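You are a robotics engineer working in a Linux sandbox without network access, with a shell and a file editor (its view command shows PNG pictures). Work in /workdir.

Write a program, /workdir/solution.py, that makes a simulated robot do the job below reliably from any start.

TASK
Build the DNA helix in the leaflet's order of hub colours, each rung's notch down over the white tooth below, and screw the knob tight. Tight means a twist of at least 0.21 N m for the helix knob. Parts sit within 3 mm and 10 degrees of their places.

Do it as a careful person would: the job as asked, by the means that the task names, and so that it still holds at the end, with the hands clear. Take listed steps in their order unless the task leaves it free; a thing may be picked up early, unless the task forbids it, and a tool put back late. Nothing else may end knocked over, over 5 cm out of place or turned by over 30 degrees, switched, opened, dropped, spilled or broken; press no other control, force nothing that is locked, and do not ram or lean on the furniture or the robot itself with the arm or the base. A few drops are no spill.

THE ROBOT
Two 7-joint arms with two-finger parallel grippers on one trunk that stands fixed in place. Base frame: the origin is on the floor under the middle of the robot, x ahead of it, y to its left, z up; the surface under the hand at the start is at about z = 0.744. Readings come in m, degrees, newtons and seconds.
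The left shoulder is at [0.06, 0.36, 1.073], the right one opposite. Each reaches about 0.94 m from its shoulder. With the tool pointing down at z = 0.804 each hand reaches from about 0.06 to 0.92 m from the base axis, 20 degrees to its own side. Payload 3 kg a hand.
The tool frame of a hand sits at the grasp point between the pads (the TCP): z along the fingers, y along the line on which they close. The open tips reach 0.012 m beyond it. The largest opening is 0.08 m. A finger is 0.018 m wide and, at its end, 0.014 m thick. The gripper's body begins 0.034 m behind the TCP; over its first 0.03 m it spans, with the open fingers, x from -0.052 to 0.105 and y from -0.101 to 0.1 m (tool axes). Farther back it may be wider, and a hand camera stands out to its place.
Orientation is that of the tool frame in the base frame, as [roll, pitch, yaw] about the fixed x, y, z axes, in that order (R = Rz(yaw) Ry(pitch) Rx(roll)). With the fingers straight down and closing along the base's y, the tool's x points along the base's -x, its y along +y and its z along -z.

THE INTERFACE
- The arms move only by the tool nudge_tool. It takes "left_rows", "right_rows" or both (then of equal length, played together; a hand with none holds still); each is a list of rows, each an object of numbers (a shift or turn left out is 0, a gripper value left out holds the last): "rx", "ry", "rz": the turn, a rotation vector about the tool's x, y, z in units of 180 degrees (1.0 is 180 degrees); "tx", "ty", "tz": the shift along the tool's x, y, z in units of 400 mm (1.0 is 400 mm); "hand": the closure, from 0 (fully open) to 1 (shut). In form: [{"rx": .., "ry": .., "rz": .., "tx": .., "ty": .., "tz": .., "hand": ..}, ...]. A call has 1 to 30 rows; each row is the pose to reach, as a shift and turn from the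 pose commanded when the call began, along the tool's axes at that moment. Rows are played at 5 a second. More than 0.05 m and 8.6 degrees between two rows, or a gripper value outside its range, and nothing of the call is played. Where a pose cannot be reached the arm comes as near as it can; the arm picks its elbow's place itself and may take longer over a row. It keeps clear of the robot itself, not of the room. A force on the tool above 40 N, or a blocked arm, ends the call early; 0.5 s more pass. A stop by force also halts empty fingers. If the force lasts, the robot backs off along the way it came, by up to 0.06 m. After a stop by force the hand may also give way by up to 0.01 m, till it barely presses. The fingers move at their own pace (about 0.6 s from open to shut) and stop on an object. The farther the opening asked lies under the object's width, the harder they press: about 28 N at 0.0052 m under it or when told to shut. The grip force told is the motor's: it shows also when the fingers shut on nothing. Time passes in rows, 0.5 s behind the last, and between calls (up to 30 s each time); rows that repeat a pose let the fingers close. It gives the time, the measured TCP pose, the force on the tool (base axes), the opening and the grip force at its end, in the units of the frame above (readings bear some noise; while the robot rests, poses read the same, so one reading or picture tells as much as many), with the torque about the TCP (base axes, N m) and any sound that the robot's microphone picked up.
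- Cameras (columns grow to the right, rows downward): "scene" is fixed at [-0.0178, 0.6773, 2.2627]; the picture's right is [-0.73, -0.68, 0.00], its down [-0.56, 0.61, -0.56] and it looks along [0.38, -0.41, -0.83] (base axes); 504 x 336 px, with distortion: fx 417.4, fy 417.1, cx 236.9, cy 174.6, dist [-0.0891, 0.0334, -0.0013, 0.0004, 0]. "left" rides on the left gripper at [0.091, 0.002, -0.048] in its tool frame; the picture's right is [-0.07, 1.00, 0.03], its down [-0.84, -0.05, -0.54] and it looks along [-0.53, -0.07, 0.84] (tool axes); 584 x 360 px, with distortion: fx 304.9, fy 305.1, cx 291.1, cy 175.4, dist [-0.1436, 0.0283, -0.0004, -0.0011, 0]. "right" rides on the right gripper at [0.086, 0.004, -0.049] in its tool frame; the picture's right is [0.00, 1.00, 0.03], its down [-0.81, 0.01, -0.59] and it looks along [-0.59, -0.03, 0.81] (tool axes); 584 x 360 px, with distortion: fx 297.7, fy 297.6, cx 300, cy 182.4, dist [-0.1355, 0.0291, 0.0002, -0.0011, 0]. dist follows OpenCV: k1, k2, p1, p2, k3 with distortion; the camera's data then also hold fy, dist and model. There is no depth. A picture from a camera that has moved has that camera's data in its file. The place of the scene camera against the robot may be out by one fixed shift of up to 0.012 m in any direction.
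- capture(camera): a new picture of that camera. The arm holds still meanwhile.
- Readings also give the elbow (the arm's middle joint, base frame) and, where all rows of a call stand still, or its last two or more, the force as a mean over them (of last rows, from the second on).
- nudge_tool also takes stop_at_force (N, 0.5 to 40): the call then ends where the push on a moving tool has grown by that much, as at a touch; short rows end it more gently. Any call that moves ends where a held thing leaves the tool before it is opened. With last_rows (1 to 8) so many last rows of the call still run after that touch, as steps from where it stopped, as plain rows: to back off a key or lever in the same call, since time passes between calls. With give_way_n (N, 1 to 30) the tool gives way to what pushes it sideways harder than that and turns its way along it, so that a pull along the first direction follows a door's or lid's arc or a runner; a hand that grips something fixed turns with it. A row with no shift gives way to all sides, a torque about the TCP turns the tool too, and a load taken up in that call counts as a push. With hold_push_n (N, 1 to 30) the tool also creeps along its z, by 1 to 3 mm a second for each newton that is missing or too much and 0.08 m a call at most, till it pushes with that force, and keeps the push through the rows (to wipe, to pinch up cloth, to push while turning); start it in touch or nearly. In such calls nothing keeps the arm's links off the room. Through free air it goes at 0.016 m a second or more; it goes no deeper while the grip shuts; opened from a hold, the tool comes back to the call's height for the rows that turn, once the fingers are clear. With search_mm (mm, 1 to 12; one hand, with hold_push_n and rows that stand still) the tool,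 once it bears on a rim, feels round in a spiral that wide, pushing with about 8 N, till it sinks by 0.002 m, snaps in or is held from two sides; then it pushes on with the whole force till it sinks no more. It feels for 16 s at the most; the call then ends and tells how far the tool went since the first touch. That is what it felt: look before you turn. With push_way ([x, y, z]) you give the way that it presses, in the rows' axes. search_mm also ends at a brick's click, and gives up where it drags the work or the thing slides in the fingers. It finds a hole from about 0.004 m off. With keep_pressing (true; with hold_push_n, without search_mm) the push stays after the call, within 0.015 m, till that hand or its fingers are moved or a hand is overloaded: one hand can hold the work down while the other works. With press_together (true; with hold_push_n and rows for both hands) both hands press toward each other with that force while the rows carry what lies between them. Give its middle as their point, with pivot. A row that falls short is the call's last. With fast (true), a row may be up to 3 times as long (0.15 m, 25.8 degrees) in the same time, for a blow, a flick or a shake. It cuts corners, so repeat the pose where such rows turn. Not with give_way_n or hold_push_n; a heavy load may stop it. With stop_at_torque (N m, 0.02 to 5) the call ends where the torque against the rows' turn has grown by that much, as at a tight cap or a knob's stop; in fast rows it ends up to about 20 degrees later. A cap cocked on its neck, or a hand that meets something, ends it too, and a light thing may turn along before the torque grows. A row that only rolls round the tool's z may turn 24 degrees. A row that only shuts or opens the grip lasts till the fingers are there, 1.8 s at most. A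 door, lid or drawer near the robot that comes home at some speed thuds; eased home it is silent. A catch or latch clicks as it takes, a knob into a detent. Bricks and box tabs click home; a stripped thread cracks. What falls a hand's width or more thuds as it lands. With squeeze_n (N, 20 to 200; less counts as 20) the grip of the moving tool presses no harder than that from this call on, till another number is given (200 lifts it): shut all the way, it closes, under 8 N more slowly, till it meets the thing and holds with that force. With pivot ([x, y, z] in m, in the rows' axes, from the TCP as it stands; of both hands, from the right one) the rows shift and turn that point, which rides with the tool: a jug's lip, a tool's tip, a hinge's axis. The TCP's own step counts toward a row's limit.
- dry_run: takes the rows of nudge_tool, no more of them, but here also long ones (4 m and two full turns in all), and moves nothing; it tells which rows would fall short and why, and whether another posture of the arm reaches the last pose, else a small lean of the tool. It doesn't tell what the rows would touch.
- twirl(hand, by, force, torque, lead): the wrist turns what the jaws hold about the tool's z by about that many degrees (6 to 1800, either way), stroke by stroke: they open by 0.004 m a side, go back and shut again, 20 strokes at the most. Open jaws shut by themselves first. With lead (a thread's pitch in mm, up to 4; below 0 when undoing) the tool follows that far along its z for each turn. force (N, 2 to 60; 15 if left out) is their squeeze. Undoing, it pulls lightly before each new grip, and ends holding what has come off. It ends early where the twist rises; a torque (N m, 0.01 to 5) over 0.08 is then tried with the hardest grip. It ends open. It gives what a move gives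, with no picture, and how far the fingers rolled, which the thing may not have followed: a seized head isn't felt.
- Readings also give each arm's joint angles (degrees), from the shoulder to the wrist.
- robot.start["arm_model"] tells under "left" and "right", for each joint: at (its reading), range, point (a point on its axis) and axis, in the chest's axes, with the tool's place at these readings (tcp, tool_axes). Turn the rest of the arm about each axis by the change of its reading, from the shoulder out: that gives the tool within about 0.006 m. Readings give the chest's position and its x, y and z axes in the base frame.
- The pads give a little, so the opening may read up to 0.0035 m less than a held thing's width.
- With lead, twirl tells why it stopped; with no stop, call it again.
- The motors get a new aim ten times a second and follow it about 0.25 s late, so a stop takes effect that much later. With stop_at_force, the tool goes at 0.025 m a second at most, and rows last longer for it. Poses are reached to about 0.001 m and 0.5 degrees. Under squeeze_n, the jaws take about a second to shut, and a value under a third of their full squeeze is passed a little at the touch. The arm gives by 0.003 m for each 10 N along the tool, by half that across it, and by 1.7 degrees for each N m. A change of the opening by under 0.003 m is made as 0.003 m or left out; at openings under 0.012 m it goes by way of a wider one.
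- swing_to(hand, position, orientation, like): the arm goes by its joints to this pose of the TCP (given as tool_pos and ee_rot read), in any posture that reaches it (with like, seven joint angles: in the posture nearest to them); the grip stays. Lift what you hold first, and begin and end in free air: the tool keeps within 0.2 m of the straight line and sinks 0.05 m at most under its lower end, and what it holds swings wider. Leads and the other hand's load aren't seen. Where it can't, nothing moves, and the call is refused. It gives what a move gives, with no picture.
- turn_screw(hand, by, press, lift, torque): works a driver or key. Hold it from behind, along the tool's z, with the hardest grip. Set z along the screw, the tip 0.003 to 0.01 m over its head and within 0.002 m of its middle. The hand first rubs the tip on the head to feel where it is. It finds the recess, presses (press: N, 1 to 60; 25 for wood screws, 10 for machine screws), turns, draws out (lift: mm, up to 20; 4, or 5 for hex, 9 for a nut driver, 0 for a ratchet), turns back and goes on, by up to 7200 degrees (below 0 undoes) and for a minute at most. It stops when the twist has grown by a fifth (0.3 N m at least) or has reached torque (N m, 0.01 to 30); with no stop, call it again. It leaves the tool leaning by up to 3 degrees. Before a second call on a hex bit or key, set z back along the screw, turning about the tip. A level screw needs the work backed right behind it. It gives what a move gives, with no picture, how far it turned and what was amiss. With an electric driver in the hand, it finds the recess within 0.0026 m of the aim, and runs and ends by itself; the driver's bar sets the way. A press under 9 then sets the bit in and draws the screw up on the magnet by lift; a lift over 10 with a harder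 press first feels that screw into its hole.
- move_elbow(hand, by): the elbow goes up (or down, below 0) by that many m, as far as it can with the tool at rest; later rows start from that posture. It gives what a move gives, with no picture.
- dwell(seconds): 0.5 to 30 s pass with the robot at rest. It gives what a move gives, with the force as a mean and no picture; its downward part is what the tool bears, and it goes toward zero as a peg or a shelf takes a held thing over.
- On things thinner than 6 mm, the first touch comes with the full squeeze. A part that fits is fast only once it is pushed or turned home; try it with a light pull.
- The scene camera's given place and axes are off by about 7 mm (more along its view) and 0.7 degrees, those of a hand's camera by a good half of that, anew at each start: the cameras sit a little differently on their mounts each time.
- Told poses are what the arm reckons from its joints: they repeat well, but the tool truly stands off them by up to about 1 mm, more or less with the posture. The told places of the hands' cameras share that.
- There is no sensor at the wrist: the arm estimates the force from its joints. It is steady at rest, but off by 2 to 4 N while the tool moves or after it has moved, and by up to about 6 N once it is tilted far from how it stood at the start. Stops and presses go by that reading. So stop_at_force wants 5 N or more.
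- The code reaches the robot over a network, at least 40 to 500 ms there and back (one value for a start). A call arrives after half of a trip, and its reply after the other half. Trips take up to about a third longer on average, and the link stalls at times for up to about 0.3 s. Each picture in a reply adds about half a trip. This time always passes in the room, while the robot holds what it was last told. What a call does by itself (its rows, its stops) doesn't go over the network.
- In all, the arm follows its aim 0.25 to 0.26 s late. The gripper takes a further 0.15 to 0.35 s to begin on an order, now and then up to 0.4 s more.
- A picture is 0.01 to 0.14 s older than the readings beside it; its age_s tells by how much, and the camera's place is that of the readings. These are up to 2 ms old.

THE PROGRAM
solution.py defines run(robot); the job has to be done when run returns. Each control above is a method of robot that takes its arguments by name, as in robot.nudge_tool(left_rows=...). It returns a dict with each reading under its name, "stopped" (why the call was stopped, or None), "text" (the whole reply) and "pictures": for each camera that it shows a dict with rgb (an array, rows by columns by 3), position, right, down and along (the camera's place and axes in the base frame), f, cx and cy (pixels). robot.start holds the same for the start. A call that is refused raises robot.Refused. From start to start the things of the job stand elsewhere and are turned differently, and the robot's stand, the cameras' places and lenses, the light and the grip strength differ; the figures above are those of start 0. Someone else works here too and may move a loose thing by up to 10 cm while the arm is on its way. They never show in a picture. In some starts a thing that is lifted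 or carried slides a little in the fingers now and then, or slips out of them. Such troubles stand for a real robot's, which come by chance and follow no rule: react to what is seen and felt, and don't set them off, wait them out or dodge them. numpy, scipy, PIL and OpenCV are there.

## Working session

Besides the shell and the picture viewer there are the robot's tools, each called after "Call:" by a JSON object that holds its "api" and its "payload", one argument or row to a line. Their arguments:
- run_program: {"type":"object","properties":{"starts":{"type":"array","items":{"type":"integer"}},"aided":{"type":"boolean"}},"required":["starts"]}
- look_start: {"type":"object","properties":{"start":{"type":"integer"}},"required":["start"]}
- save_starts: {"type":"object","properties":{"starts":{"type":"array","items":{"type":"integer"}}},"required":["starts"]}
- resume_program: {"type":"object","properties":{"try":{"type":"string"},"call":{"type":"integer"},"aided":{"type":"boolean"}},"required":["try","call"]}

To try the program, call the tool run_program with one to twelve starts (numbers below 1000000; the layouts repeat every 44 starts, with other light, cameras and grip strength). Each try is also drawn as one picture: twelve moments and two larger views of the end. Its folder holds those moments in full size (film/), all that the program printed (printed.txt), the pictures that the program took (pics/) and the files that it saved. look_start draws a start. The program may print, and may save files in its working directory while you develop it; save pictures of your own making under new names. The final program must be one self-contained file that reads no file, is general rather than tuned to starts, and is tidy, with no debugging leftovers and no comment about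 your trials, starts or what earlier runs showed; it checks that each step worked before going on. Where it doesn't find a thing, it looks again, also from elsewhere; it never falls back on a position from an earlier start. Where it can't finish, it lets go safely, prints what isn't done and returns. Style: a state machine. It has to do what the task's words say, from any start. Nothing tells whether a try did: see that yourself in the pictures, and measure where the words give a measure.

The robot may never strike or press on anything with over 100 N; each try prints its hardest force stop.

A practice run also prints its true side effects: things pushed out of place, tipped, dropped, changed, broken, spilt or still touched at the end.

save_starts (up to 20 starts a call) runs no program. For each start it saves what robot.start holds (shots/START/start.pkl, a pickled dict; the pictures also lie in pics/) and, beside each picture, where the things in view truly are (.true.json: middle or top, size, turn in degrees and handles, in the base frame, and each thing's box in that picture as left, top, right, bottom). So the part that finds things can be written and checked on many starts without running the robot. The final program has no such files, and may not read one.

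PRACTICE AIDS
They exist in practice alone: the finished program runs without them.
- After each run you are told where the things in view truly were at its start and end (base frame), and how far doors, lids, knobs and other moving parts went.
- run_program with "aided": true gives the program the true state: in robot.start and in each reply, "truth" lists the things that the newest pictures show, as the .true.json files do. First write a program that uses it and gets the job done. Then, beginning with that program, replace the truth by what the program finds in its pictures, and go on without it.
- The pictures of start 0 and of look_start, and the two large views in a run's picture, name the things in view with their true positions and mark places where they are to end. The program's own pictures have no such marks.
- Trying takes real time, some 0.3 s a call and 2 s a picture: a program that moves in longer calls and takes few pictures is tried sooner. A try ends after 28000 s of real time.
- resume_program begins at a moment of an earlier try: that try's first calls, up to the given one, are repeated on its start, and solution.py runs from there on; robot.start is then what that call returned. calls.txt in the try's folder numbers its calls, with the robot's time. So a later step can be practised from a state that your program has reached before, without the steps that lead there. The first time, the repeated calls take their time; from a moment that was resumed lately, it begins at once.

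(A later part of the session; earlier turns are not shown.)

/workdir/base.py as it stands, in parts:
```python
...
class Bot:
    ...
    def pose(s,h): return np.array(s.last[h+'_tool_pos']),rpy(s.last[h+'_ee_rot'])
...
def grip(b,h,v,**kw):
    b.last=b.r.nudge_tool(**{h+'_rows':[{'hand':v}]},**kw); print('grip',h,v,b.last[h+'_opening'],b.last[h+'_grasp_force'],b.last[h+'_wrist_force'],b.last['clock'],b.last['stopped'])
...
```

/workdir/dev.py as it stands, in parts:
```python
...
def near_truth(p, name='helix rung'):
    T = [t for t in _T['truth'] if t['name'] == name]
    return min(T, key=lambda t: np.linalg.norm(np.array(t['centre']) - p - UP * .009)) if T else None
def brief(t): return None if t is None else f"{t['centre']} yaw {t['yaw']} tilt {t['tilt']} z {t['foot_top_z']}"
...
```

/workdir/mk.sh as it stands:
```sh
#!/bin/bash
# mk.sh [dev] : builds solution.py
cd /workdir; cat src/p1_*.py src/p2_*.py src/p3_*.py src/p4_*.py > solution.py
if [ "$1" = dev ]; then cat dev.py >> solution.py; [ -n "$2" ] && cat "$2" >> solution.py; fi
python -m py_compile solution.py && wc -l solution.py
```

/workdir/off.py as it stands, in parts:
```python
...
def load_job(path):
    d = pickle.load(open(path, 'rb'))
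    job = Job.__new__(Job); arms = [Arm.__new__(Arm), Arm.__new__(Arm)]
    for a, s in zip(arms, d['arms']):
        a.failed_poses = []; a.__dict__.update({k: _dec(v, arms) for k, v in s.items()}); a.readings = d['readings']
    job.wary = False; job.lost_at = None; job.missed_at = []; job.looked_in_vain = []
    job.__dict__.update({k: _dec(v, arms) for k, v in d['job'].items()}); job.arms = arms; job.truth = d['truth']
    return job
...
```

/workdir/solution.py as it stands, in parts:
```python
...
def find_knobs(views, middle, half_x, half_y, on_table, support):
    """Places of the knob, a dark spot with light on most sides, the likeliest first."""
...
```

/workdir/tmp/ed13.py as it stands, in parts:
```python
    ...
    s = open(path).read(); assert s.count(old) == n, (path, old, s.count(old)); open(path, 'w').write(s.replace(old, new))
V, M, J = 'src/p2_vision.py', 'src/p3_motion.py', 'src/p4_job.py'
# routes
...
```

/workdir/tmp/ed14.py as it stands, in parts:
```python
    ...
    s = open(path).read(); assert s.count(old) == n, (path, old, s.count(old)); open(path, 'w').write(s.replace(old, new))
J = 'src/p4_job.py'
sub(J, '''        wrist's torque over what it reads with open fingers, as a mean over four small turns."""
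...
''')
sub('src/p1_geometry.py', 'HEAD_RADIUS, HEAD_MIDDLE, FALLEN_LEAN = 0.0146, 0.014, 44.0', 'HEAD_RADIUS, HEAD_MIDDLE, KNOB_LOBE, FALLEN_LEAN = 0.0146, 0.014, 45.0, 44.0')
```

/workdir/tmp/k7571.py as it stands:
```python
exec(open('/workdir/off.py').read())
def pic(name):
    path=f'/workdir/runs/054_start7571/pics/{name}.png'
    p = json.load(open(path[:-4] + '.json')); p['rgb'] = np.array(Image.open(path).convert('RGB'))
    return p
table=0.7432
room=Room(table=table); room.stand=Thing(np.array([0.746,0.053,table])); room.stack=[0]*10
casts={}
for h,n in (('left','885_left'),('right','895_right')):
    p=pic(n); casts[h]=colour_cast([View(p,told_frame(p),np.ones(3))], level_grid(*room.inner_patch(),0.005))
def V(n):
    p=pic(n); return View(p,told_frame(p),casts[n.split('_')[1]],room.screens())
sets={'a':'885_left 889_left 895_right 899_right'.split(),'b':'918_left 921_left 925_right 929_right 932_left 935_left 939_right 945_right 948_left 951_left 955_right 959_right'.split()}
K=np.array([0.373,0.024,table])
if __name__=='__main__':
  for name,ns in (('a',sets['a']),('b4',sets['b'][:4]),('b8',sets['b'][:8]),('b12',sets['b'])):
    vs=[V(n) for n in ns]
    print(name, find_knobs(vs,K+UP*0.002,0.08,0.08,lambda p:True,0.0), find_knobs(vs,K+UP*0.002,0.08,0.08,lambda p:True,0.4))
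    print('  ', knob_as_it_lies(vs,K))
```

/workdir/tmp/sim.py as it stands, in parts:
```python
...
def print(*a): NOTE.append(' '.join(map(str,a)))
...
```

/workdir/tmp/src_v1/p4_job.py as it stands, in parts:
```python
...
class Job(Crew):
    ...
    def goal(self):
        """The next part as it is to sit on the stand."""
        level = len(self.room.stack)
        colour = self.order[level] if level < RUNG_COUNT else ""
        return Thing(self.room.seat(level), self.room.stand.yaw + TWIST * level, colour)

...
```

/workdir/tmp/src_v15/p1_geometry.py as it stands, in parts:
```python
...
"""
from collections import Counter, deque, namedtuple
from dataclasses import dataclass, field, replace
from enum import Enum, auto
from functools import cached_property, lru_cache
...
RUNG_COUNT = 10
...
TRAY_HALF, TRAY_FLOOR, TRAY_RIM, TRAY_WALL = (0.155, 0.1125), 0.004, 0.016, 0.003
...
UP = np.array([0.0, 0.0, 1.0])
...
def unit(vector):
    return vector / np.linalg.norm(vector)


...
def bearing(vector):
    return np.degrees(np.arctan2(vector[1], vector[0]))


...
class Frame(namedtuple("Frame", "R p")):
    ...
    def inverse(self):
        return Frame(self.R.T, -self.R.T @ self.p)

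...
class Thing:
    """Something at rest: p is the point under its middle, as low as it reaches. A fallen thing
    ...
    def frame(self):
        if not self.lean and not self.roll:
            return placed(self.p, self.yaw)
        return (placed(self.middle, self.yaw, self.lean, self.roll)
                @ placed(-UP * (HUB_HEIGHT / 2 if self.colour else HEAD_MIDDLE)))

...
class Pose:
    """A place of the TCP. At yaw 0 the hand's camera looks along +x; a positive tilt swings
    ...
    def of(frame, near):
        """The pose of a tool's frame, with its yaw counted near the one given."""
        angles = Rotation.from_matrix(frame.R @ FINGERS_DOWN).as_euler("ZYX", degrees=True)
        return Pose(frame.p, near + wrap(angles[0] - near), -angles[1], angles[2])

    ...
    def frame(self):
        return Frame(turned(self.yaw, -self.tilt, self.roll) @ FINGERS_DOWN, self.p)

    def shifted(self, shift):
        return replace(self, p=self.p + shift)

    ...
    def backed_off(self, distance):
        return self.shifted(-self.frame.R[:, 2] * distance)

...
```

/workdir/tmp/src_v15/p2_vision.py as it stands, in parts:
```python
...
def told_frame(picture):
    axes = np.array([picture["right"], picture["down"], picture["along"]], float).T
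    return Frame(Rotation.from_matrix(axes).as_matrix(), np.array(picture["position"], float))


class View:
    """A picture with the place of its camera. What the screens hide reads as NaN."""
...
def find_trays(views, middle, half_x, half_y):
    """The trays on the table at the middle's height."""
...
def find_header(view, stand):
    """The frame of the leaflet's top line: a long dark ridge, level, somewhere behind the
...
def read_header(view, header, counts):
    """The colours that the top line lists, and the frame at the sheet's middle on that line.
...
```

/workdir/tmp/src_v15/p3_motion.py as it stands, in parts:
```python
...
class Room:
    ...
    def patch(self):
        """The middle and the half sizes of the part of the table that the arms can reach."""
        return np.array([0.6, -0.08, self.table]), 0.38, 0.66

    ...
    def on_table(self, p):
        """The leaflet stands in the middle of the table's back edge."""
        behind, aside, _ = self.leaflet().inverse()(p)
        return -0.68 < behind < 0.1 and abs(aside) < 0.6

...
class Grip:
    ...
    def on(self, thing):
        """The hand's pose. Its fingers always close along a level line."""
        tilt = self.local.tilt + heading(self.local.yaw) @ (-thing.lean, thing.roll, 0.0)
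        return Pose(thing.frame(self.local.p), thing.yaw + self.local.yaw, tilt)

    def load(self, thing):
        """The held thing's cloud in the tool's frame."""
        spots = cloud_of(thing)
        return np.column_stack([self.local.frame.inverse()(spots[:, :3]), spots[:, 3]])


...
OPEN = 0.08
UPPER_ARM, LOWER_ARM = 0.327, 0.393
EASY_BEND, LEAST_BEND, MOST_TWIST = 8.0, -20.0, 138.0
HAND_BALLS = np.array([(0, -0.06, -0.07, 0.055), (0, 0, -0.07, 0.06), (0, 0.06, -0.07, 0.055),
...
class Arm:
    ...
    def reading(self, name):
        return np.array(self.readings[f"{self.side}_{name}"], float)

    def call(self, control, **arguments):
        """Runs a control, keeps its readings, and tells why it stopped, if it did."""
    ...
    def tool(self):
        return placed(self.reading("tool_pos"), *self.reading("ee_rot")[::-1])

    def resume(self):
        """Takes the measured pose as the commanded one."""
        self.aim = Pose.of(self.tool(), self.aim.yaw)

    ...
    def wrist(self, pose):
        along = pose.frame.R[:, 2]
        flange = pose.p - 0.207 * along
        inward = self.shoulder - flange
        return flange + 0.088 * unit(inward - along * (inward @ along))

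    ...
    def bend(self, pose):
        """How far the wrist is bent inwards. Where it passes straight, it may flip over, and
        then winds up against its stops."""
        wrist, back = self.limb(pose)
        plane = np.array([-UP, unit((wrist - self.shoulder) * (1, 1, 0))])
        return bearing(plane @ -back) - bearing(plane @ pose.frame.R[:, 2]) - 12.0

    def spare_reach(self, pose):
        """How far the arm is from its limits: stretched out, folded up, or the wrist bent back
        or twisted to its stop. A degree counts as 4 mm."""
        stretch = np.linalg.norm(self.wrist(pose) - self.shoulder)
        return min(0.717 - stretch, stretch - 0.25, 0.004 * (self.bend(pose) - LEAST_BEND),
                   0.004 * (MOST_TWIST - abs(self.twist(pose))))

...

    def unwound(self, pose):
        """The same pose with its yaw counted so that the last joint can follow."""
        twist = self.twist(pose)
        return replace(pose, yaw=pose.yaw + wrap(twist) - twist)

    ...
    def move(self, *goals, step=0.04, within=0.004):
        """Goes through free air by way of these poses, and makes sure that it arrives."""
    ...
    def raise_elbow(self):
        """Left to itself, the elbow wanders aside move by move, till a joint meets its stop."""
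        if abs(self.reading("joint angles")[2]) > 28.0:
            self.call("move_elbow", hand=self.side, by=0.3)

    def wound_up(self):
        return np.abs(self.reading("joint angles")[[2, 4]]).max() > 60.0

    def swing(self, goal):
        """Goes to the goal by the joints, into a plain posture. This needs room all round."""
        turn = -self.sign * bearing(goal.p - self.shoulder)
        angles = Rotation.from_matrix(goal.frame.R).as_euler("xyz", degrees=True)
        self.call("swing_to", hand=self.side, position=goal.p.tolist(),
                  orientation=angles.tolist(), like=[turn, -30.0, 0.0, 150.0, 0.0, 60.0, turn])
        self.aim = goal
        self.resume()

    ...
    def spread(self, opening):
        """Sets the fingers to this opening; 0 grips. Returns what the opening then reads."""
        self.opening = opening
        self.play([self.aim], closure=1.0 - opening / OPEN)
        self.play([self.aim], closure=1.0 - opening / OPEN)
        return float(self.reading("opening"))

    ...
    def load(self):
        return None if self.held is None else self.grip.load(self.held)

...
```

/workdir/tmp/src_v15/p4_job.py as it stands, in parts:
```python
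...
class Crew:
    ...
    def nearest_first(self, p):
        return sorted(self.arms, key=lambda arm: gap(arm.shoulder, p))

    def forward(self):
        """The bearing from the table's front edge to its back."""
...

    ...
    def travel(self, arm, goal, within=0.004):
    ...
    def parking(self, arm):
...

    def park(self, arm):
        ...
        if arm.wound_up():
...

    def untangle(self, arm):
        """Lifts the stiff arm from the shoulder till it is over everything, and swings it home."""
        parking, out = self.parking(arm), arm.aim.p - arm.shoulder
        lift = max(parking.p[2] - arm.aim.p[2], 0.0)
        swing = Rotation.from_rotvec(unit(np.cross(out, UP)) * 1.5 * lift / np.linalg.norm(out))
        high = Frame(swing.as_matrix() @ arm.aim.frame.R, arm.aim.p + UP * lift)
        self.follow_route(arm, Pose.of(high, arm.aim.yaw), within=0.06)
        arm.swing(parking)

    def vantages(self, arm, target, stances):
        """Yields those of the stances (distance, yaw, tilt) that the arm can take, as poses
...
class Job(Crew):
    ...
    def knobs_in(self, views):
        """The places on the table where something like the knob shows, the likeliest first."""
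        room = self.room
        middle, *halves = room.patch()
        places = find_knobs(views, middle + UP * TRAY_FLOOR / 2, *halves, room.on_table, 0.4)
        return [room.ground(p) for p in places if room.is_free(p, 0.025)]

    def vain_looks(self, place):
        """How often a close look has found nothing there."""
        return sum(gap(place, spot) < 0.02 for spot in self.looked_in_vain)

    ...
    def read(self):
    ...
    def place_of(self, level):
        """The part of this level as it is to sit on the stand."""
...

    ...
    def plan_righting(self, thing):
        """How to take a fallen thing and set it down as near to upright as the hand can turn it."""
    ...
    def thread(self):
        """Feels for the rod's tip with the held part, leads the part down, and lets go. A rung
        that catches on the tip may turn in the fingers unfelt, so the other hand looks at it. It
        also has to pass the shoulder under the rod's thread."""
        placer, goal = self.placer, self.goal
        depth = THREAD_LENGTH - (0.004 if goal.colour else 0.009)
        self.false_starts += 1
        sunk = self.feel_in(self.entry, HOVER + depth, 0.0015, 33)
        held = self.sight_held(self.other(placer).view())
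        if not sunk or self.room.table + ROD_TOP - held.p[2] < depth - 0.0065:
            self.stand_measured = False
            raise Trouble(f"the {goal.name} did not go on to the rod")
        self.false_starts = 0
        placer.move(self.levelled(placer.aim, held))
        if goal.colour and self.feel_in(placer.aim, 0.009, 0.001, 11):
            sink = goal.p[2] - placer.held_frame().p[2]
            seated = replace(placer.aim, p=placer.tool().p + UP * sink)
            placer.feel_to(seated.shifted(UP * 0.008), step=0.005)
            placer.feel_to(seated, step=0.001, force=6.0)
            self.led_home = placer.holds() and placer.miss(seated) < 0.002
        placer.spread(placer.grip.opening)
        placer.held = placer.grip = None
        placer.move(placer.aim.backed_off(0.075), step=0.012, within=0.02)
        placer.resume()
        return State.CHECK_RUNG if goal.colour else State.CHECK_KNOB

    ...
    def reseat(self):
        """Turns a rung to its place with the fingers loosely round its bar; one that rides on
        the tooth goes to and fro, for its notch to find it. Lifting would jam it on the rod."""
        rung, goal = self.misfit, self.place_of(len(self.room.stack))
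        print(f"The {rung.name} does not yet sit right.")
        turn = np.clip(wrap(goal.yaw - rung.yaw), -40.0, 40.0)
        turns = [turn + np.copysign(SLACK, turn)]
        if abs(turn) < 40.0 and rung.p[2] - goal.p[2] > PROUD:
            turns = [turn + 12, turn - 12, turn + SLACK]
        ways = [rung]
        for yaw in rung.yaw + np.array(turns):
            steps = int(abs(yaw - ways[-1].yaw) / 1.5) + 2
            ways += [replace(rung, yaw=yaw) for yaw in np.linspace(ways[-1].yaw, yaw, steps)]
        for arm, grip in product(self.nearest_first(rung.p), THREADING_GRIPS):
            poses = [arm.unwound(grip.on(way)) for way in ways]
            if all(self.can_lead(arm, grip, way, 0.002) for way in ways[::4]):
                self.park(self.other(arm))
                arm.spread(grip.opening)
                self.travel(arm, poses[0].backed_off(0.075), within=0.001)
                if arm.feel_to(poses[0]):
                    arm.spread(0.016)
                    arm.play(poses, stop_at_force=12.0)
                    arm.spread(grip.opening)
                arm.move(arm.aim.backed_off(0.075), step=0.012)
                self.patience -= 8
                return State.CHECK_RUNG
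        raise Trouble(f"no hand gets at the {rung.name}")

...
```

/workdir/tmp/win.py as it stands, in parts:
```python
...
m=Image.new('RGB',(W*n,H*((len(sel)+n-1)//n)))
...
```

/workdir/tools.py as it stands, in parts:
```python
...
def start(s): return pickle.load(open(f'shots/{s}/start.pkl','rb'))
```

```bash
cd /workdir && python3 - <<'EOF'
import re
def sub(path, old, new, n=1):
    s=open(path).read(); assert s.count(old)==n, (path, old, s.count(old)); open(path,'w').write(s.replace(old,new))
P1,P3,P4='src/p1_geometry.py','src/p3_motion.py','src/p4_job.py'
sub(P1,"from collections import Counter, deque, namedtuple\n","from collections import Counter, deque, namedtuple\nfrom contextlib import suppress\n")
sub(P3,"UPPER_ARM, LOWER_ARM = 0.327, 0.393\n","UPPER_ARM, LOWER_ARM, FULL_STRETCH = 0.327, 0.393, 0.717\nSTRAIGHT_ELBOW, REFOLD = 27.0, (0.0, -25.0, 0.0, 50.0, 0.0, -20.0, 0.0)\n")
sub(P3,"""        return min(0.717 - stretch, stretch - 0.25, 0.004 * (self.bend(pose) - LEAST_BEND),""",
"""        return min(FULL_STRETCH - stretch, stretch - 0.25, 0.004 * (self.bend(pose) - LEAST_BEND),""")
sub(P3,'''    def unwound(self, pose):
''','''    def withdrawn(self, pose):
        """The pose with the fingers drawn back off a rung, short of the arm's full stretch."""
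        back = pose.backed_off(0.075)
        inward = self.shoulder - self.wrist(back)
        return back.shifted(unit(inward) * max(np.linalg.norm(inward) - FULL_STRETCH + 0.003, 0.0))

    def unwound(self, pose):
''')
sub(P3,'''        """Left to itself, the elbow wanders aside move by move, till a joint meets its stop."""
        if abs(self.reading("joint angles")[2]) > 28.0:
            self.call("move_elbow", hand=self.side, by=0.3)
''','''        """Left to itself, the elbow wanders aside move by move, till a joint meets its stop.
        From full stretch it may also fold the wrong way."""
        joints = self.reading("joint angles")
        if joints[3] < STRAIGHT_ELBOW - 7.0:
            with suppress(Trouble):
                self.swing(Pose.of(self.tool(), self.aim.yaw), (joints + REFOLD).tolist())
        elif joints[3] > STRAIGHT_ELBOW and abs(joints[2]) > 28.0:
            self.call("move_elbow", hand=self.side, by=0.3)
''')
sub(P3,'''    def swing(self, goal):
        """Goes to the goal by the joints, into a plain posture. This needs room all round."""
        turn = -self.sign * bearing(goal.p - self.shoulder)
        angles = Rotation.from_matrix(goal.frame.R).as_euler("xyz", degrees=True)
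        self.call("swing_to", hand=self.side, position=goal.p.tolist(),
                  orientation=angles.tolist(), like=[turn, -30.0, 0.0, 150.0, 0.0, 60.0, turn])
''','''    def plain_posture(self, pose):
        turn = -self.sign * bearing(pose.p - self.shoulder)
        return [turn, -30.0, 0.0, 150.0, 0.0, 60.0, turn]

    def swing(self, goal, posture):
        """Goes to the goal by the joints, ending as near to this posture as can be."""
        angles = Rotation.from_matrix(goal.frame.R).as_euler("xyz", degrees=True)
        self.call("swing_to", hand=self.side, position=goal.p.tolist(),
                  orientation=angles.tolist(), like=posture)
''')
sub(P4,"        arm.swing(parking)\n","        arm.swing(parking, arm.plain_posture(parking))\n")
sub(P4,"placer.move(placer.aim.backed_off(0.075), step=0.012, within=0.02)","placer.move(placer.withdrawn(placer.aim), step=0.012, within=0.02)")
sub(P4,"self.travel(arm, poses[0].backed_off(0.075), within=0.001)","self.travel(arm, arm.withdrawn(poses[0]), within=0.001)")
sub(P4,"arm.move(arm.aim.backed_off(0.075), step=0.012)","arm.move(arm.withdrawn(arm.aim), step=0.012)")
sub(P4,'''        """The places on the table where something like the knob shows, the likeliest first."""
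        room = self.room
        middle, *halves = room.patch()
        places = find_knobs(views, middle + UP * TRAY_FLOOR / 2, *halves, room.on_table, 0.4)
''','''        """The places on the table where something like the knob shows, the likeliest first.
        Once its turn has come, a poor likeness is worth one close look, too."""
        room = self.room
        middle, *halves = room.patch()
        search = (views, middle + UP * TRAY_FLOOR / 2, *halves, room.on_table)
        places = find_knobs(*search, 0.4)
        if len(room.stack) == RUNG_COUNT:
            places += [p for p in find_knobs(*search, 0.2) if not self.vain_looks(p)]
''')
EOF
./mk.sh; awk 'length>100' solution.py; grep -n "backed_off" solution.py
ls -d runs/*_start3 runs/*_start47 runs/*_start91 2>/dev/null; for d in runs/*; do n=${d##*start}; if [ $((n % 44)) = 3 ]; then echo $d $(ls $d/st_*fetch.pkl 2>/dev/null | head -1); fi; done
```

```text
2486 solution.py
189:    def backed_off(self, distance):
1245:        back = pose.backed_off(0.075)
runs/021_start3
runs/021_start3 runs/021_start3/st_0118_fetch.pkl
runs/042_start4403 runs/042_start4403/st_0119_fetch.pkl
runs/047_start5283
runs/050_start5283 runs/050_start5283/st_0120_fetch.pkl
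runs/052_start4403 runs/052_start4403/st_0119_fetch.pkl
runs/052_start5283 runs/052_start5283/st_0120_fetch.pkl
runs/053_start7219
runs/054_start7571
```

```bash
cd /workdir && cat > tmp/k7571b.py <<'EOF'
__name__='x'
exec(open('/workdir/tmp/k7571.py').read())
job=load_job('/workdir/runs/052_start5283/st_0120_fetch.pkl')
R=job.room; print(R.sheet.p, job.forward(), R.table, R.stand.p)
# the sheet of this run
fs=sorted(glob.glob('/workdir/runs/054_start7571/pics/*.png'),key=lambda f:int(f.split('/')[-1].split('_')[0]))
names=[f.split('/')[-1][:-4] for f in fs]
for n in names[24:36]:
    if 'scene' in n: continue
    p=pic(n); v=View(p,told_frame(p),casts[n.split('_')[1]])
    if p['along'][2]>-0.5:
        h=find_header(v,room.stand.p); r=h and read_header(v,h,Counter(job.order))
        print(n, r and (r[1].p, bearing(r[1].R[:,0])))
        if r: R.sheet=r[1]
print('knob in sheet frame', R.sheet.inverse()(K), R.on_table(K))
R.table=table; R.stand=room.stand; R.stack=[job.place_of(i) for i in range(10)]; R.rungs=[]; job.looked_in_vain=[]
i0=names.index('918_left')
for k in range(4):
    ns=names[i0+16*k:i0+16*k+12]
    vs=[V(n) for n in ns]
    R.trays=find_trays(vs[:4],*R.patch()) if k==0 else R.trays
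    print(ns[0],[p.round(3) for p in job.knobs_in(vs)])
knob=Thing(np.array([0.373,0.022,table]),-108.0,lean=90.0); R.knob=knob
for a in job.arms: a.aim=job.parking(a); a.opening=OPEN
arm=job.nearest_first(knob.p)[0]
for turn in (-65,0,65):
    yaw=bearing(knob.p-arm.shoulder)+turn*arm.sign
    print(turn,[next(job.vantages(arm,knob.p,[(d,yaw+m,t) for m in (0,-20,20) for d in (0.2,0.24,0.28,0.33) for t in ts]),None) for ts in ((22,12,0),(-20,-35))])
pl=job.plan_righting(knob); print(pl and (pl.arm.side,pl.grip.on(pl.thing),pl.target))
EOF
time python3 tmp/k7571b.py
```

```text
[1.0663 0.1081 0.9974] 5.0 0.7429 [0.7464 0.0527 0.7429]
099_left (array([1.0861, 0.1031, 0.9977]), np.float64(4.5))
103_left (array([1.0889, 0.105 , 0.9977]), np.float64(3.5000000000000004))
knob in sheet frame [-0.7195 -0.0372 -0.2545] False
918_left [array([0.959, 0.08 , 0.743]), array([0.959, 0.08 , 0.743]), array([0.943, 0.256, 0.743])]
981_left [array([0.959, 0.079, 0.743]), array([0.959, 0.079, 0.743]), array([0.948, 0.256, 0.743])]
1044_left [array([0.958, 0.079, 0.743]), array([0.958, 0.079, 0.743]), array([0.943, 0.255, 0.743])]
1104_left [array([0.958, 0.08 , 0.743]), array([0.948, 0.255, 0.743])]
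-65 [Pose(p=array([0.3933, 0.0836, 0.843 ]), yaw=np.float64(-112.19921807920747), tilt=22, roll=0.0), Pose(p=array([0.3618, 0.0064, 0.8606]), yaw=np.float64(-112.19921807920747), tilt=-20, roll=0.0)]
0 [Pose(p=array([0.3544, 0.0355, 0.8599]), yaw=np.float64(-47.199218079207455), tilt=0, roll=0.0), Pose(p=array([0.3824, 0.0052, 0.8606]), yaw=np.float64(-47.19921807920745), tilt=-20, roll=0.0)]
65 [Pose(p=array([ 0.3128, -0.0021,  0.843 ]), yaw=np.float64(17.80078192079253), tilt=22, roll=0.0), Pose(p=array([0.3922, 0.0234, 0.8606]), yaw=np.float64(17.80078192079256), tilt=-20, roll=0.0)]
('left', Pose(p=array([0.373 , 0.022 , 0.7642]), yaw=-108.0, tilt=np.float64(-53.0), roll=0.0), Thing(p=array([0.5623, 0.0327, 0.7432]), yaw=np.float64(-108.08652759347973), colour='', lean=np.float64(10.0), roll=0.0))
real	0m12.265s
user	0m12.611s
sys	0m0.569s
```

```bash
cd /workdir && sed -i 's/return -0.68 < behind < 0.1/return -0.72 < behind < 0.1/' src/p3_motion.py && sed -i 's/        if r: R.sheet=r\[1\]/        room.sheet=R.sheet/' tmp/k7571b.py && python3 tmp/k7571b.py | head -8
python3 - <<'EOF'
exec(open('/workdir/off.py').read())
# sheet estimate against the true leaflet, over earlier dev runs
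import collections
out=[]
for d in sorted(glob.glob('/workdir/runs/04[0-9]_*')+glob.glob('/workdir/runs/05[0-2]_*')+glob.glob('/workdir/runs/03[0-9]_*')):
    fs=sorted(glob.glob(d+'/st_*_fetch.pkl'))
    if not fs: continue
    try: job=load_job(fs[0])
    except Exception as e: continue
    n=int(d.split('start')[1])%44
    t=[x for f in glob.glob(f'/workdir/shots/{n}/pics/*.true.json') for x in (lambda j: j if isinstance(j,list) else j.get('things',[]))(json.load(open(f))) if x['name']=='helix leaflet']
    if t and job.room.sheet: out.append(job.room.sheet.inverse()(np.array(t[0]['centre']))[0])
print(len(out), np.round(np.percentile(out,[0,10,50,90,100]),3) if out else '')
EOF
```

```text
[1.0663 0.1081 0.9974] 5.0 0.7429 [0.7464 0.0527 0.7429]
099_left (array([1.0861, 0.1031, 0.9977]), np.float64(4.5))
103_left (array([1.0889, 0.105 , 0.9977]), np.float64(3.5000000000000004))
knob in sheet frame [-0.6979 -0.0233 -0.2542] True
918_left [array([0.38 , 0.021, 0.743])]
981_left [array([0.379, 0.019, 0.743])]
1044_left [array([0.379, 0.019, 0.743])]
1104_left [array([0.38 , 0.02 , 0.743])]
23 [-0.044 -0.043 -0.041 -0.04  -0.038]
```

```bash
cd /workdir && ./mk.sh && python3 tmp/win.py runs/054_start7812 0 62 tmp/w.png | cut -c1-70; cat runs/054_start7709/printed.txt | head -3; python3 tmp/win.py runs/054_start7709 150 215 tmp/w2.png | cut -c1-70; python3 -c "
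from PIL import Image
a,b=Image.open('tmp/w.png'),Image.open('tmp/w2.png'); m=Image.new('RGB',(a.width,a.height+b.height)); m.paste(a,(0,0)); m.paste(b,(0,a.height)); m.save('tmp/w.png')"
```

```text
2486 solution.py
166 166
1 0.1 001_left.png [0.4723, 0.1049, 1.0409] [0.5049, -0.072, -0.8602]
2 0.4 002_right.png [0.1941, -0.7199, 1.044] [0.6267, -0.0311, -0.7786
5 3.2 005_left.png [0.4881, 0.1689, 1.1954] [0.216, -0.0722, -0.9738]
8 5.8 009_left.png [0.5515, 0.1688, 1.1746] [0.4554, -0.0706, -0.8875]
12 11.8 014_right.png [0.491, -0.3018, 1.1897] [0.3547, -0.0273, -0.93
16 15.5 018_right.png [0.5552, -0.3015, 1.1704] [0.5792, -0.0314, -0.8
31 53.2 038_left.png [0.6914, 0.1601, 0.949] [0.251, -0.6659, -0.7026]
34 56.2 042_left.png [0.5923, 0.0928, 0.9124] [0.6585, -0.4377, -0.612
37 59.1 045_left.png [0.6534, 0.0362, 0.965] [0.4538, -0.2255, -0.8621
The leaflet's order: red, blue, green, yellow, yellow, red, green, blue, red, yellow
MEASURE_STAND: the stand is not where it was
The helix is built, and the knob took a twist of 0.40 N m.
148 148
78 152.5 095_right.png [0.4882, -0.2951, 1.2015] [0.2292, -0.0667, -0.
81 155.6 098_right.png [0.551, -0.295, 1.1806] [0.4733, -0.0667, -0.87
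85 181.3 103_right.png [0.6814, -0.1347, 1.2115] [0.8918, -0.0678, -0.
88 184.8 106_right.png [0.7442, -0.1814, 1.162] [0.8897, 0.0936, -0.44
91 189.3 110_left.png [0.4892, 0.1702, 1.2017] [0.2505, -0.0655, -0.96
94 192.4 113_left.png [0.5519, 0.17, 1.1815] [0.4931, -0.0604, -0.8679
97 196.5 116_right.png [0.4883, -0.2947, 1.2019] [0.2291, -0.0646, -0.
100 199.5 120_right.png [0.5511, -0.2952, 1.181] [0.4728, -0.0653, -0.
```

View /workdir/tmp/w.png

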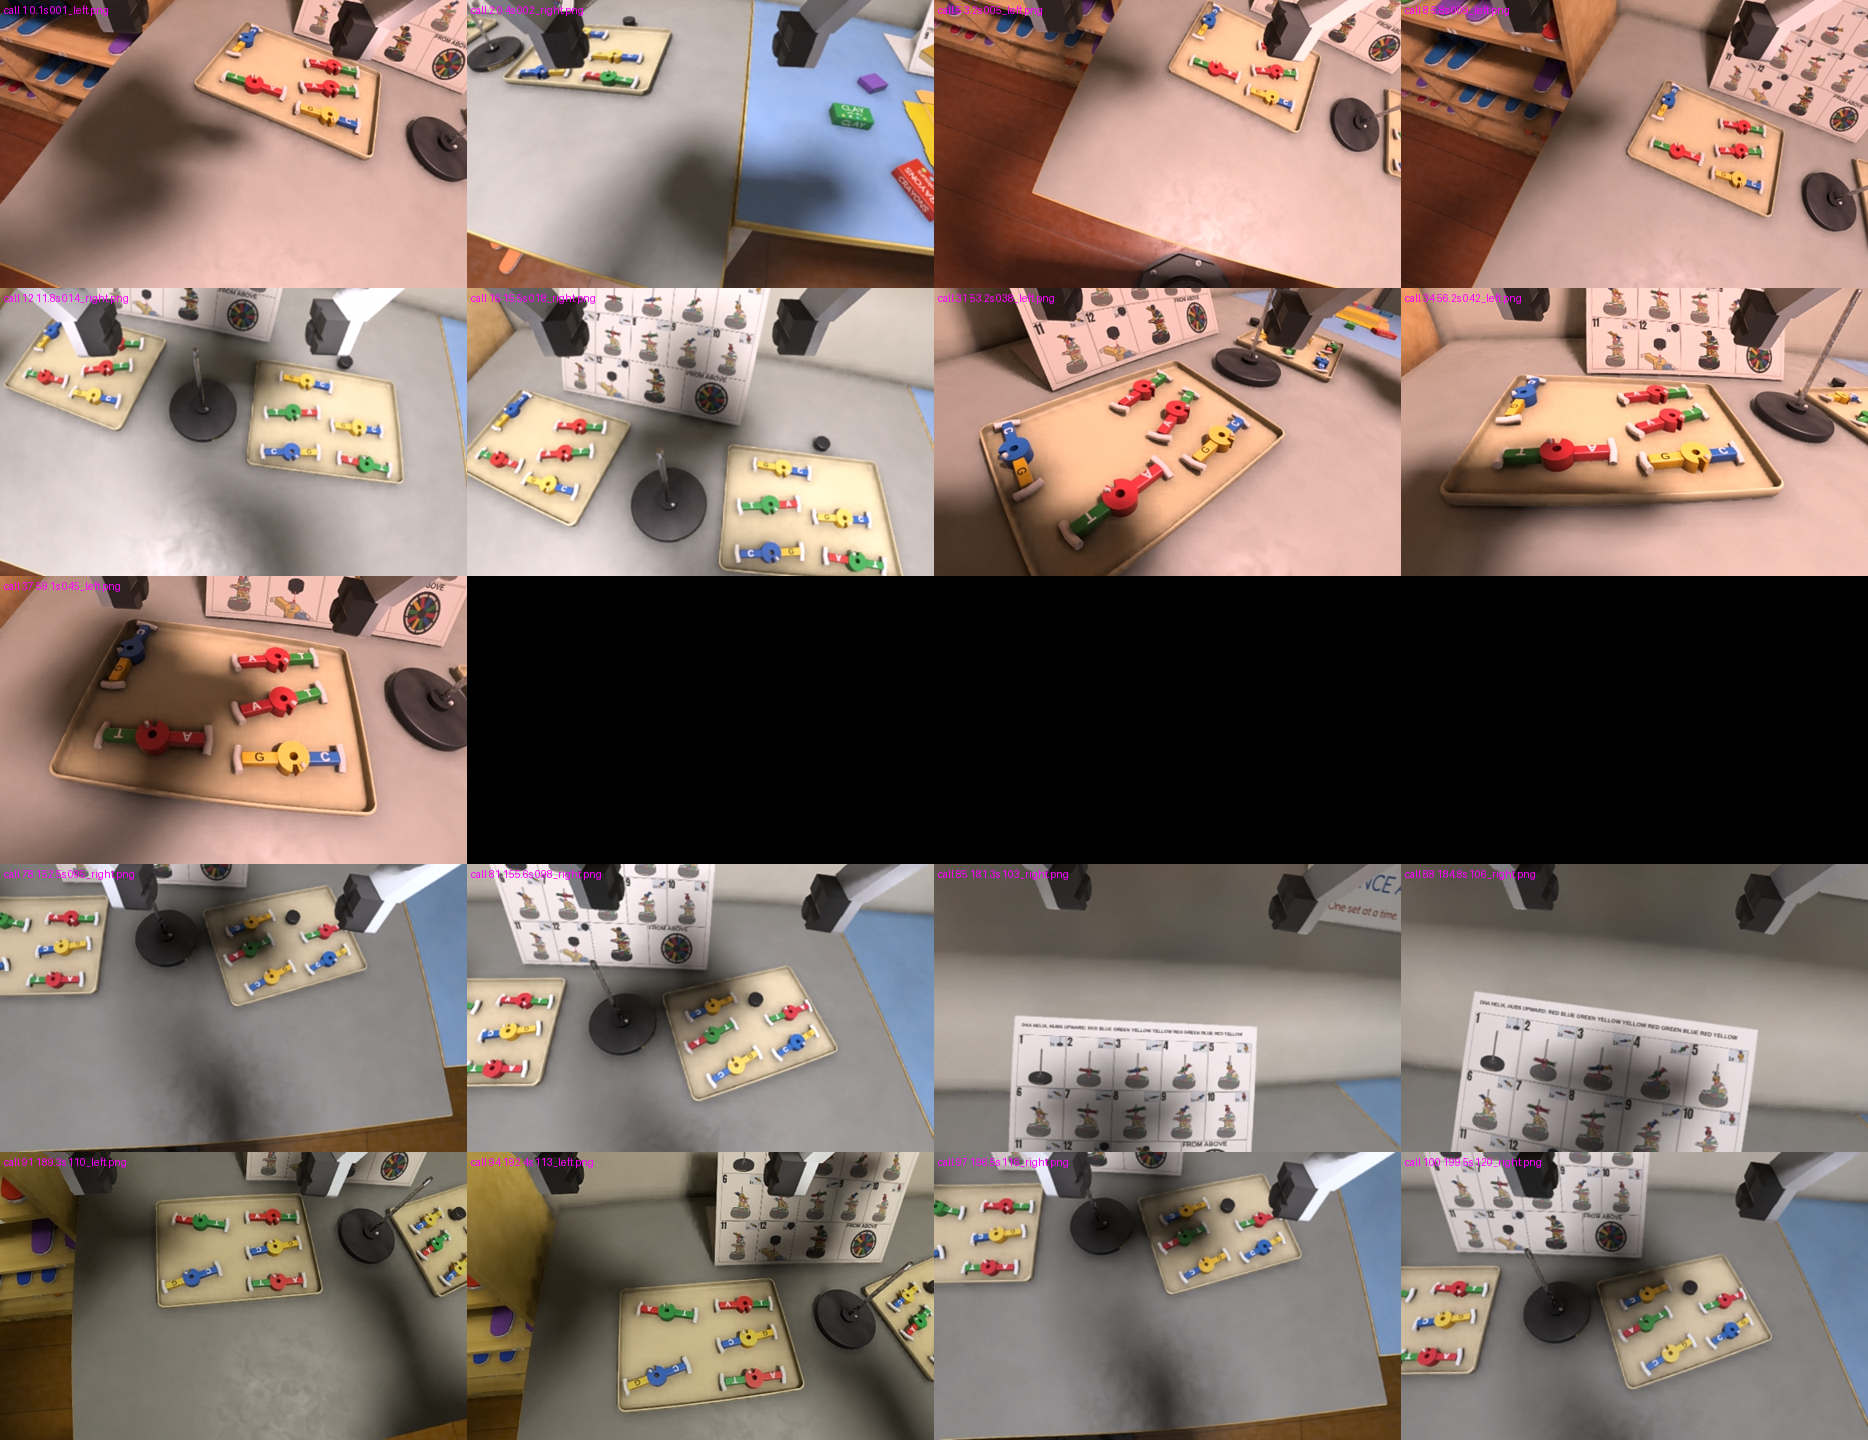

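```bash
cd /workdir && ./mk.sh && cp solution.py tmp/solution_v16.py && rm -rf tmp/src_v16 && cp -r src tmp/src_v16 && md5sum solution.py && diff tmp/solution_v15.py solution.py; python3 -m pyflakes solution.py 2>/dev/null; python3 - <<'EOF'
import glob,collections
L=collections.defaultdict(list)
for d in sorted(glob.glob('/workdir/runs/*')):
    b=int(d.split('/')[-1][:3]); n=int(d.split('start')[1])
    if b>=42 and n>4000: L[n%44].append(b)
print({k:sorted(set(L[k])) for k in range(44)})
EOF
```

```text
2486 solution.py
066c24c6b44e7fbd65176d5a093c60b4  solution.py
10a11
> from contextlib import suppress
970c971
<         return -0.68 < behind < 0.1 and abs(aside) < 0.6
---
>         return -0.72 < behind < 0.1 and abs(aside) < 0.6
1154c1155,1156
< UPPER_ARM, LOWER_ARM = 0.327, 0.393
---
> UPPER_ARM, LOWER_ARM, FULL_STRETCH = 0.327, 0.393, 0.717
> STRAIGHT_ELBOW, REFOLD = 27.0, (0.0, -25.0, 0.0, 50.0, 0.0, -20.0, 0.0)
1235c1237
<         return min(0.717 - stretch, stretch - 0.25, 0.004 * (self.bend(pose) - LEAST_BEND),
---
>         return min(FULL_STRETCH - stretch, stretch - 0.25, 0.004 * (self.bend(pose) - LEAST_BEND),
1240a1243,1248
>     def withdrawn(self, pose):
>         """The pose with the fingers drawn back off a rung, short of the arm's full stretch."""
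>         back = pose.backed_off(0.075)
>         inward = self.shoulder - self.wrist(back)
>         return back.shifted(unit(inward) * max(np.linalg.norm(inward) - FULL_STRETCH + 0.003, 0.0))
> 
1301,1302c1309,1315
<         """Left to itself, the elbow wanders aside move by move, till a joint meets its stop."""
<         if abs(self.reading("joint angles")[2]) > 28.0:
---
>         """Left to itself, the elbow wanders aside move by move, till a joint meets its stop.
>         From full stretch it may also fold the wrong way."""
>         joints = self.reading("joint angles")
>         if joints[3] < STRAIGHT_ELBOW - 7.0:
>             with suppress(Trouble):
>                 self.swing(Pose.of(self.tool(), self.aim.yaw), (joints + REFOLD).tolist())
>         elif joints[3] > STRAIGHT_ELBOW and abs(joints[2]) > 28.0:
1308,1310c1321,1326
<     def swing(self, goal):
<         """Goes to the goal by the joints, into a plain posture. This needs room all round."""
<         turn = -self.sign * bearing(goal.p - self.shoulder)
---
>     def plain_posture(self, pose):
>         turn = -self.sign * bearing(pose.p - self.shoulder)
>         return [turn, -30.0, 0.0, 150.0, 0.0, 60.0, turn]
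> 
>     def swing(self, goal, posture):
>         """Goes to the goal by the joints, ending as near to this posture as can be."""
1313c1329
<                   orientation=angles.tolist(), like=[turn, -30.0, 0.0, 150.0, 0.0, 60.0, turn])
---
>                   orientation=angles.tolist(), like=posture)
1501c1517
<         arm.swing(parking)
---
>         arm.swing(parking, arm.plain_posture(parking))
1823c1839,1840
<         """The places on the table where something like the knob shows, the likeliest first."""
---
>         """The places on the table where something like the knob shows, the likeliest first.
>         Once its turn has come, a poor likeness is worth one close look, too."""
1826c1843,1846
<         places = find_knobs(views, middle + UP * TRAY_FLOOR / 2, *halves, room.on_table, 0.4)
---
>         search = (views, middle + UP * TRAY_FLOOR / 2, *halves, room.on_table)
>         places = find_knobs(*search, 0.4)
>         if len(room.stack) == RUNG_COUNT:
>             places += [p for p in find_knobs(*search, 0.2) if not self.vain_looks(p)]
2259c2279
<         placer.move(placer.aim.backed_off(0.075), step=0.012, within=0.02)
---
>         placer.move(placer.withdrawn(placer.aim), step=0.012, within=0.02)
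2330c2350
<                 self.travel(arm, poses[0].backed_off(0.075), within=0.001)
---
>                 self.travel(arm, arm.withdrawn(poses[0]), within=0.001)
2335c2355
<                 arm.move(arm.aim.backed_off(0.075), step=0.012)
---
>                 arm.move(arm.withdrawn(arm.aim), step=0.012)
{0: [], 1: [42, 54], 2: [], 3: [42, 47, 50, 52, 53, 54], 4: [], 5: [42], 6: [54], 7: [42, 47, 53], 8: [], 9: [54], 10: [], 11: [42, 47], 12: [53], 13: [], 14: [54], 15: [42, 47], 16: [], 17: [53], 18: [52, 54], 19: [47], 20: [53], 21: [], 22: [52, 53], 23: [47], 24: [52, 54], 25: [], 26: [], 27: [47, 53], 28: [54, 55, 56, 57, 58], 29: [42], 30: [52, 53], 31: [47], 32: [54], 33: [], 34: [47, 48, 49, 52, 53], 35: [47], 36: [52, 54], 37: [42], 38: [53], 39: [47], 40: [], 41: [49, 53, 54], 42: [], 43: [47, 54]}
```

```bash
cd /workdir && cat > tmp/r7860d.py <<'EOF'
def _st(tag): L(tag, 'STAND', brief(near_truth(np.zeros(3), 'helix stand')))
def _go(job):
    l, r = job.arms
    r.aim = Pose(np.zeros(3), 130.0); l.aim = Pose(np.zeros(3), -110.0)
    for a in job.arms: a.resume()
    r.opening = 0.026; l.opening = OPEN
    seat = r.aim
    r.move(r.withdrawn(r.aim), step=0.012, within=0.02); _st('withdrawn')
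    r.resume(); r.spread(OPEN)
    r.move(seat.backed_off(0.075), step=0.012, within=0.02); r.resume(); _st('stretched')
    job.park(r); _st('parked')
    job.untangle(r); _st('untangled')
EOF
AT=219 python3 res.py 055_start7860 239 check_rung tmp/r7860d.py
```

```text
2636 solution.py
055_start7860 219
```

Call:
{"api": "resume_program", "payload": {
  "try": "054_start7860",
  "call": 219,
  "aided": true
}}

```text
start 7860: the program ran to its end; ended at 377 s after 7 calls; force stops 0; side effects: none; picture: runs/059_start7860/film.png
truly, at the start (base frame, m): helix stand middle [0.712, 0.026, 0.831], turned 97.0 degrees; helix rung middle [0.656, 0.196, 0.749], turned -78.0 degrees; helix rung middle [0.745, 0.198, 0.749], turned -33.0 degrees; helix rung middle [0.861, -0.169, 0.749], turned 105.0 degrees; helix rung middle [0.777, -0.311, 0.749], turned -90.0 degrees; helix rung middle [0.701, 0.339, 0.749], turned 81.0 degrees; helix rung middle [0.571, 0.117, 0.745], turned 116.0 degrees; helix rung middle [0.611, 0.357, 0.749], turned -72.0 degrees; helix rung middle [0.788, -0.162, 0.749], turned 100.0 degrees; helix rung middle [0.724, -0.181, 0.749], turned 111.0 degrees; helix rung middle [0.713, -0.318, 0.749], turned 83.0 degrees; helix knob middle [0.853, -0.34, 0.75], turned 6.0 degrees; left rung tray middle [0.704, 0.276, 0.744], turned -81.0 degrees; right rung tray middle [0.79, -0.237, 0.744], turned -88.0 degrees; helix leaflet middle [1.008, 0.065, 0.869], turned -81.0 degrees
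truly, at the end (base frame, m): helix stand middle [0.712, 0.026, 0.831], turned 97.0 degrees; helix rung middle [0.656, 0.196, 0.749], turned -78.0 degrees; helix rung middle [0.745, 0.198, 0.749], turned -33.0 degrees; helix rung middle [0.861, -0.169, 0.749], turned 105.0 degrees; helix rung middle [0.777, -0.311, 0.749], turned -90.0 degrees; helix rung middle [0.701, 0.339, 0.749], turned 81.0 degrees; helix rung middle [0.571, 0.117, 0.745], turned 116.0 degrees; helix rung middle [0.611, 0.357, 0.749], turned -72.0 degrees; helix rung middle [0.712, 0.026, 0.786], turned 133.0 degrees; helix rung middle [0.713, 0.026, 0.771], turned 97.0 degrees; helix rung middle [0.713, -0.318, 0.749], turned 83.0 degrees; helix knob middle [0.853, -0.34, 0.75], turned 6.0 degrees; left rung tray middle [0.704, 0.276, 0.744], turned -81.0 degrees; helix leaflet middle [1.008, 0.065, 0.869], turned -81.0 degrees
calls 226 clock 377.0
```

```bash
cd /workdir && ./mk.sh; md5sum solution.py; cut -c1-420 runs/059_start7860/log.txt | head -40
```

```text
2486 solution.py
066c24c6b44e7fbd65176d5a093c60b4  solution.py
[220 366s]     nudge r 8 {} [0.7512, -0.0291, 0.8605] [179.8, 26.9, -47.2] F [0.7, -0.5, -1.2] T [0.14, -0.04, -0.19] op 0.0264 J [12, 70, 19, 41, 7, 81, -114]  
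[220 366s] withdrawn STAND [0.712, 0.026, 0.831] yaw 97.0 tilt 0 z [0.736, 0.927]
[221 368s]     nudge r 1 {} [0.7512, -0.029, 0.8604] [179.8, 26.9, -47.2] F [0.8, -0.5, -1.4] T [0.14, -0.02, -0.19] op 0.0799 J [12, 70, 19, 41, 7, 81, -114]  
[222 368s]     nudge r 1 {} [0.7512, -0.029, 0.8604] [179.8, 26.9, -47.2] F [0.6, -0.6, -1.3] T [0.14, -0.04, -0.21] op 0.0799 J [12, 70, 19, 41, 7, 81, -114]  
[223 369s]     nudge r 2 {} [0.7567, -0.0271, 0.8611] [179.8, 26.8, -47.2] F [0.0, -0.4, 0.6] T [0.15, -0.22, -0.12] op 0.0799 J [14, 76, 19, 29, 6, 87, -113]  
[223 369s] stretched STAND [0.712, 0.026, 0.831] yaw 97.0 tilt 0 z [0.736, 0.927]
[224 375s]     nudge r 20 {} [0.3808, -0.4513, 1.0643] [179.6, 0.1, -179.8] F [0.9, -0.2, -0.6] T [0.09, 0.03, 0.05] op 0.0799 J [-22, -39, 5, 156, 4, 63, -20]  
[224 375s] parked STAND [0.712, 0.026, 0.831] yaw 97.0 tilt 0 z [0.736, 0.927]
[225 376s]     nudge r 2 {} [0.3811, -0.4512, 1.0644] [179.7, 0.0, -179.7] F [0.8, -0.2, -0.6] T [0.1, 0.02, 0.06] op 0.0799 J [-22, -39, 5, 156, 4, 63, -20]  
[226 377s]     swing r 0 {'hand': 'right', 'position': [0.38, -0.45, 1.0663], 'orientation': [180.0, 0.0, 180.0], 'like': [np.float64(-15.708637829015748), -30.0, 0.0, 150.0, 0.0, 60.0, np.float64(-15.708637829015748)]} [0.3797, -0.4508, 1.0663] [179.7, 0.0, -179.7] F [0.4, -0.8, -0.5] T [0.23, -0.1, -0.03] op 0.0799 J [-15, -39, -1, 156, 0, 64, -16]  
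[226 377s] UNTANGLE right
[226 377s] untangled STAND [0.712, 0.026, 0.831] yaw 97.0 tilt 0 z [0.736, 0.927]
[226 377s] END cpu 0 MB 95
```

```bash
cd /workdir && cat > tmp/r7860e.py <<'EOF'
def _go(job):
    l, r = job.arms
    L([brief(t) for t in l.robot.start.get('truth') or [] if t['name']=='helix stand'])
    r.aim = Pose(np.zeros(3), 130.0); l.aim = Pose(np.zeros(3), -110.0)
    for a in job.arms: a.resume(); a.opening = OPEN
    job.park(r)
EOF
AT=224 python3 res.py 055_start7860 239 check_rung tmp/r7860e.py
```

```text
2630 solution.py
055_start7860 224
```

Call:
{"api": "resume_program", "payload": {
  "try": "054_start7860",
  "call": 224,
  "aided": true
}}

```text
start 7860: the program ran to its end; ended at 383 s after 5 calls; force stops 0; side effects: none; picture: runs/060_start7860/film.png
truly, at the start (base frame, m): helix stand middle [0.712, 0.026, 0.831], turned 97.0 degrees; helix rung middle [0.656, 0.196, 0.749], turned -78.0 degrees; helix rung middle [0.745, 0.198, 0.749], turned -33.0 degrees; helix rung middle [0.861, -0.169, 0.749], turned 105.0 degrees; helix rung middle [0.777, -0.311, 0.749], turned -90.0 degrees; helix rung middle [0.701, 0.339, 0.749], turned 81.0 degrees; helix rung middle [0.571, 0.117, 0.745], turned 116.0 degrees; helix rung middle [0.611, 0.357, 0.749], turned -72.0 degrees; helix rung middle [0.788, -0.162, 0.749], turned 100.0 degrees; helix rung middle [0.724, -0.181, 0.749], turned 111.0 degrees; helix rung middle [0.713, -0.318, 0.749], turned 83.0 degrees; helix knob middle [0.853, -0.34, 0.75], turned 6.0 degrees; left rung tray middle [0.704, 0.276, 0.744], turned -81.0 degrees; right rung tray middle [0.79, -0.237, 0.744], turned -88.0 degrees; helix leaflet middle [1.008, 0.065, 0.869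], turned -81.0 degrees
truly, at the end (base frame, m): helix stand middle [0.737, -0.068, 0.839], turned 104.0 degrees; helix rung middle [0.656, 0.196, 0.749], turned -78.0 degrees; helix rung middle [0.745, 0.198, 0.749], turned -33.0 degrees; helix rung middle [0.832, -0.203, 0.749], turned 113.0 degrees; helix rung middle [0.768, -0.355, 0.749], turned -82.0 degrees; helix rung middle [0.701, 0.339, 0.749], turned 81.0 degrees; helix rung middle [0.571, 0.117, 0.745], turned 116.0 degrees; helix rung middle [0.611, 0.357, 0.749], turned -72.0 degrees; helix rung middle [0.737, -0.075, 0.795], turned 130.0 degrees; helix rung middle [0.738, -0.077, 0.78], turned 98.0 degrees; helix rung middle [0.706, -0.371, 0.749], turned 91.0 degrees; helix knob middle [0.847, -0.374, 0.75], turned 13.0 degrees; left rung tray middle [0.704, 0.276, 0.744], turned -81.0 degrees; helix leaflet middle [1.008, 0.065, 0.869], turned -81.0 degrees
calls 229 clock 383.2
```

```bash
cd /workdir && ./mk.sh; md5sum solution.py; cut -c1-420 runs/060_start7860/log.txt | head -40
```

```text
2486 solution.py
066c24c6b44e7fbd65176d5a093c60b4  solution.py
[224 0s] ['[0.765, -0.02, 0.845] yaw 93.0 tilt 17 z [0.726, 0.963]']
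[225 373s]     nudge r 20 {} [0.7541, -0.0366, 0.873] [-179.6, 26.8, -49.6] F [2.1, -6.3, 2.4] T [0.62, -0.2, -0.34] op 0.0799 J [20, 88, -40, 6, 65, 98, -112]  
[226 374s]     nudge r 2 {} [0.754, -0.0366, 0.873] [-179.6, 26.9, -49.6] F [2.2, -5.7, 2.2] T [0.59, -0.18, -0.33] op 0.0799 J [20, 88, -40, 6, 65, 98, -112]  
[227 376s]     swing r 0 {'hand': 'right', 'position': [0.754, -0.0366, 0.873], 'orientation': [-179.6, 26.900000000000006, -49.600000000000044], 'like': [20.4, 62.5, -39.7, 56.1, 64.6, 78.2, -112.5]} [0.7551, -0.0377, 0.8745] [-179.5, 26.9, -49.7] F [0.6, -3.7, 2.4] T [0.46, -0.2, -0.22] op 0.0799 J [32, 68, -33, 44, 55, 88, -125]  
[228 382s]     nudge r 19 {} [0.381, -0.4498, 1.0651] [-179.8, 0.0, -179.8] F [0.7, 0.0, 0.6] T [0.07, -0.03, 0.07] op 0.0799 J [23, -47, -35, 154, -27, 70, 8]  
[229 383s]     move_ r 0 {'hand': 'right', 'by': 0.3} [0.3811, -0.4494, 1.066] [-179.8, 0.0, -179.8] F [0.4, -0.7, -0.2] T [0.2, -0.08, 0.06] op 0.0799 J [6, -41, -20, 155, -14, 65, -3]  
[229 383s] END cpu 0 MB 98
```

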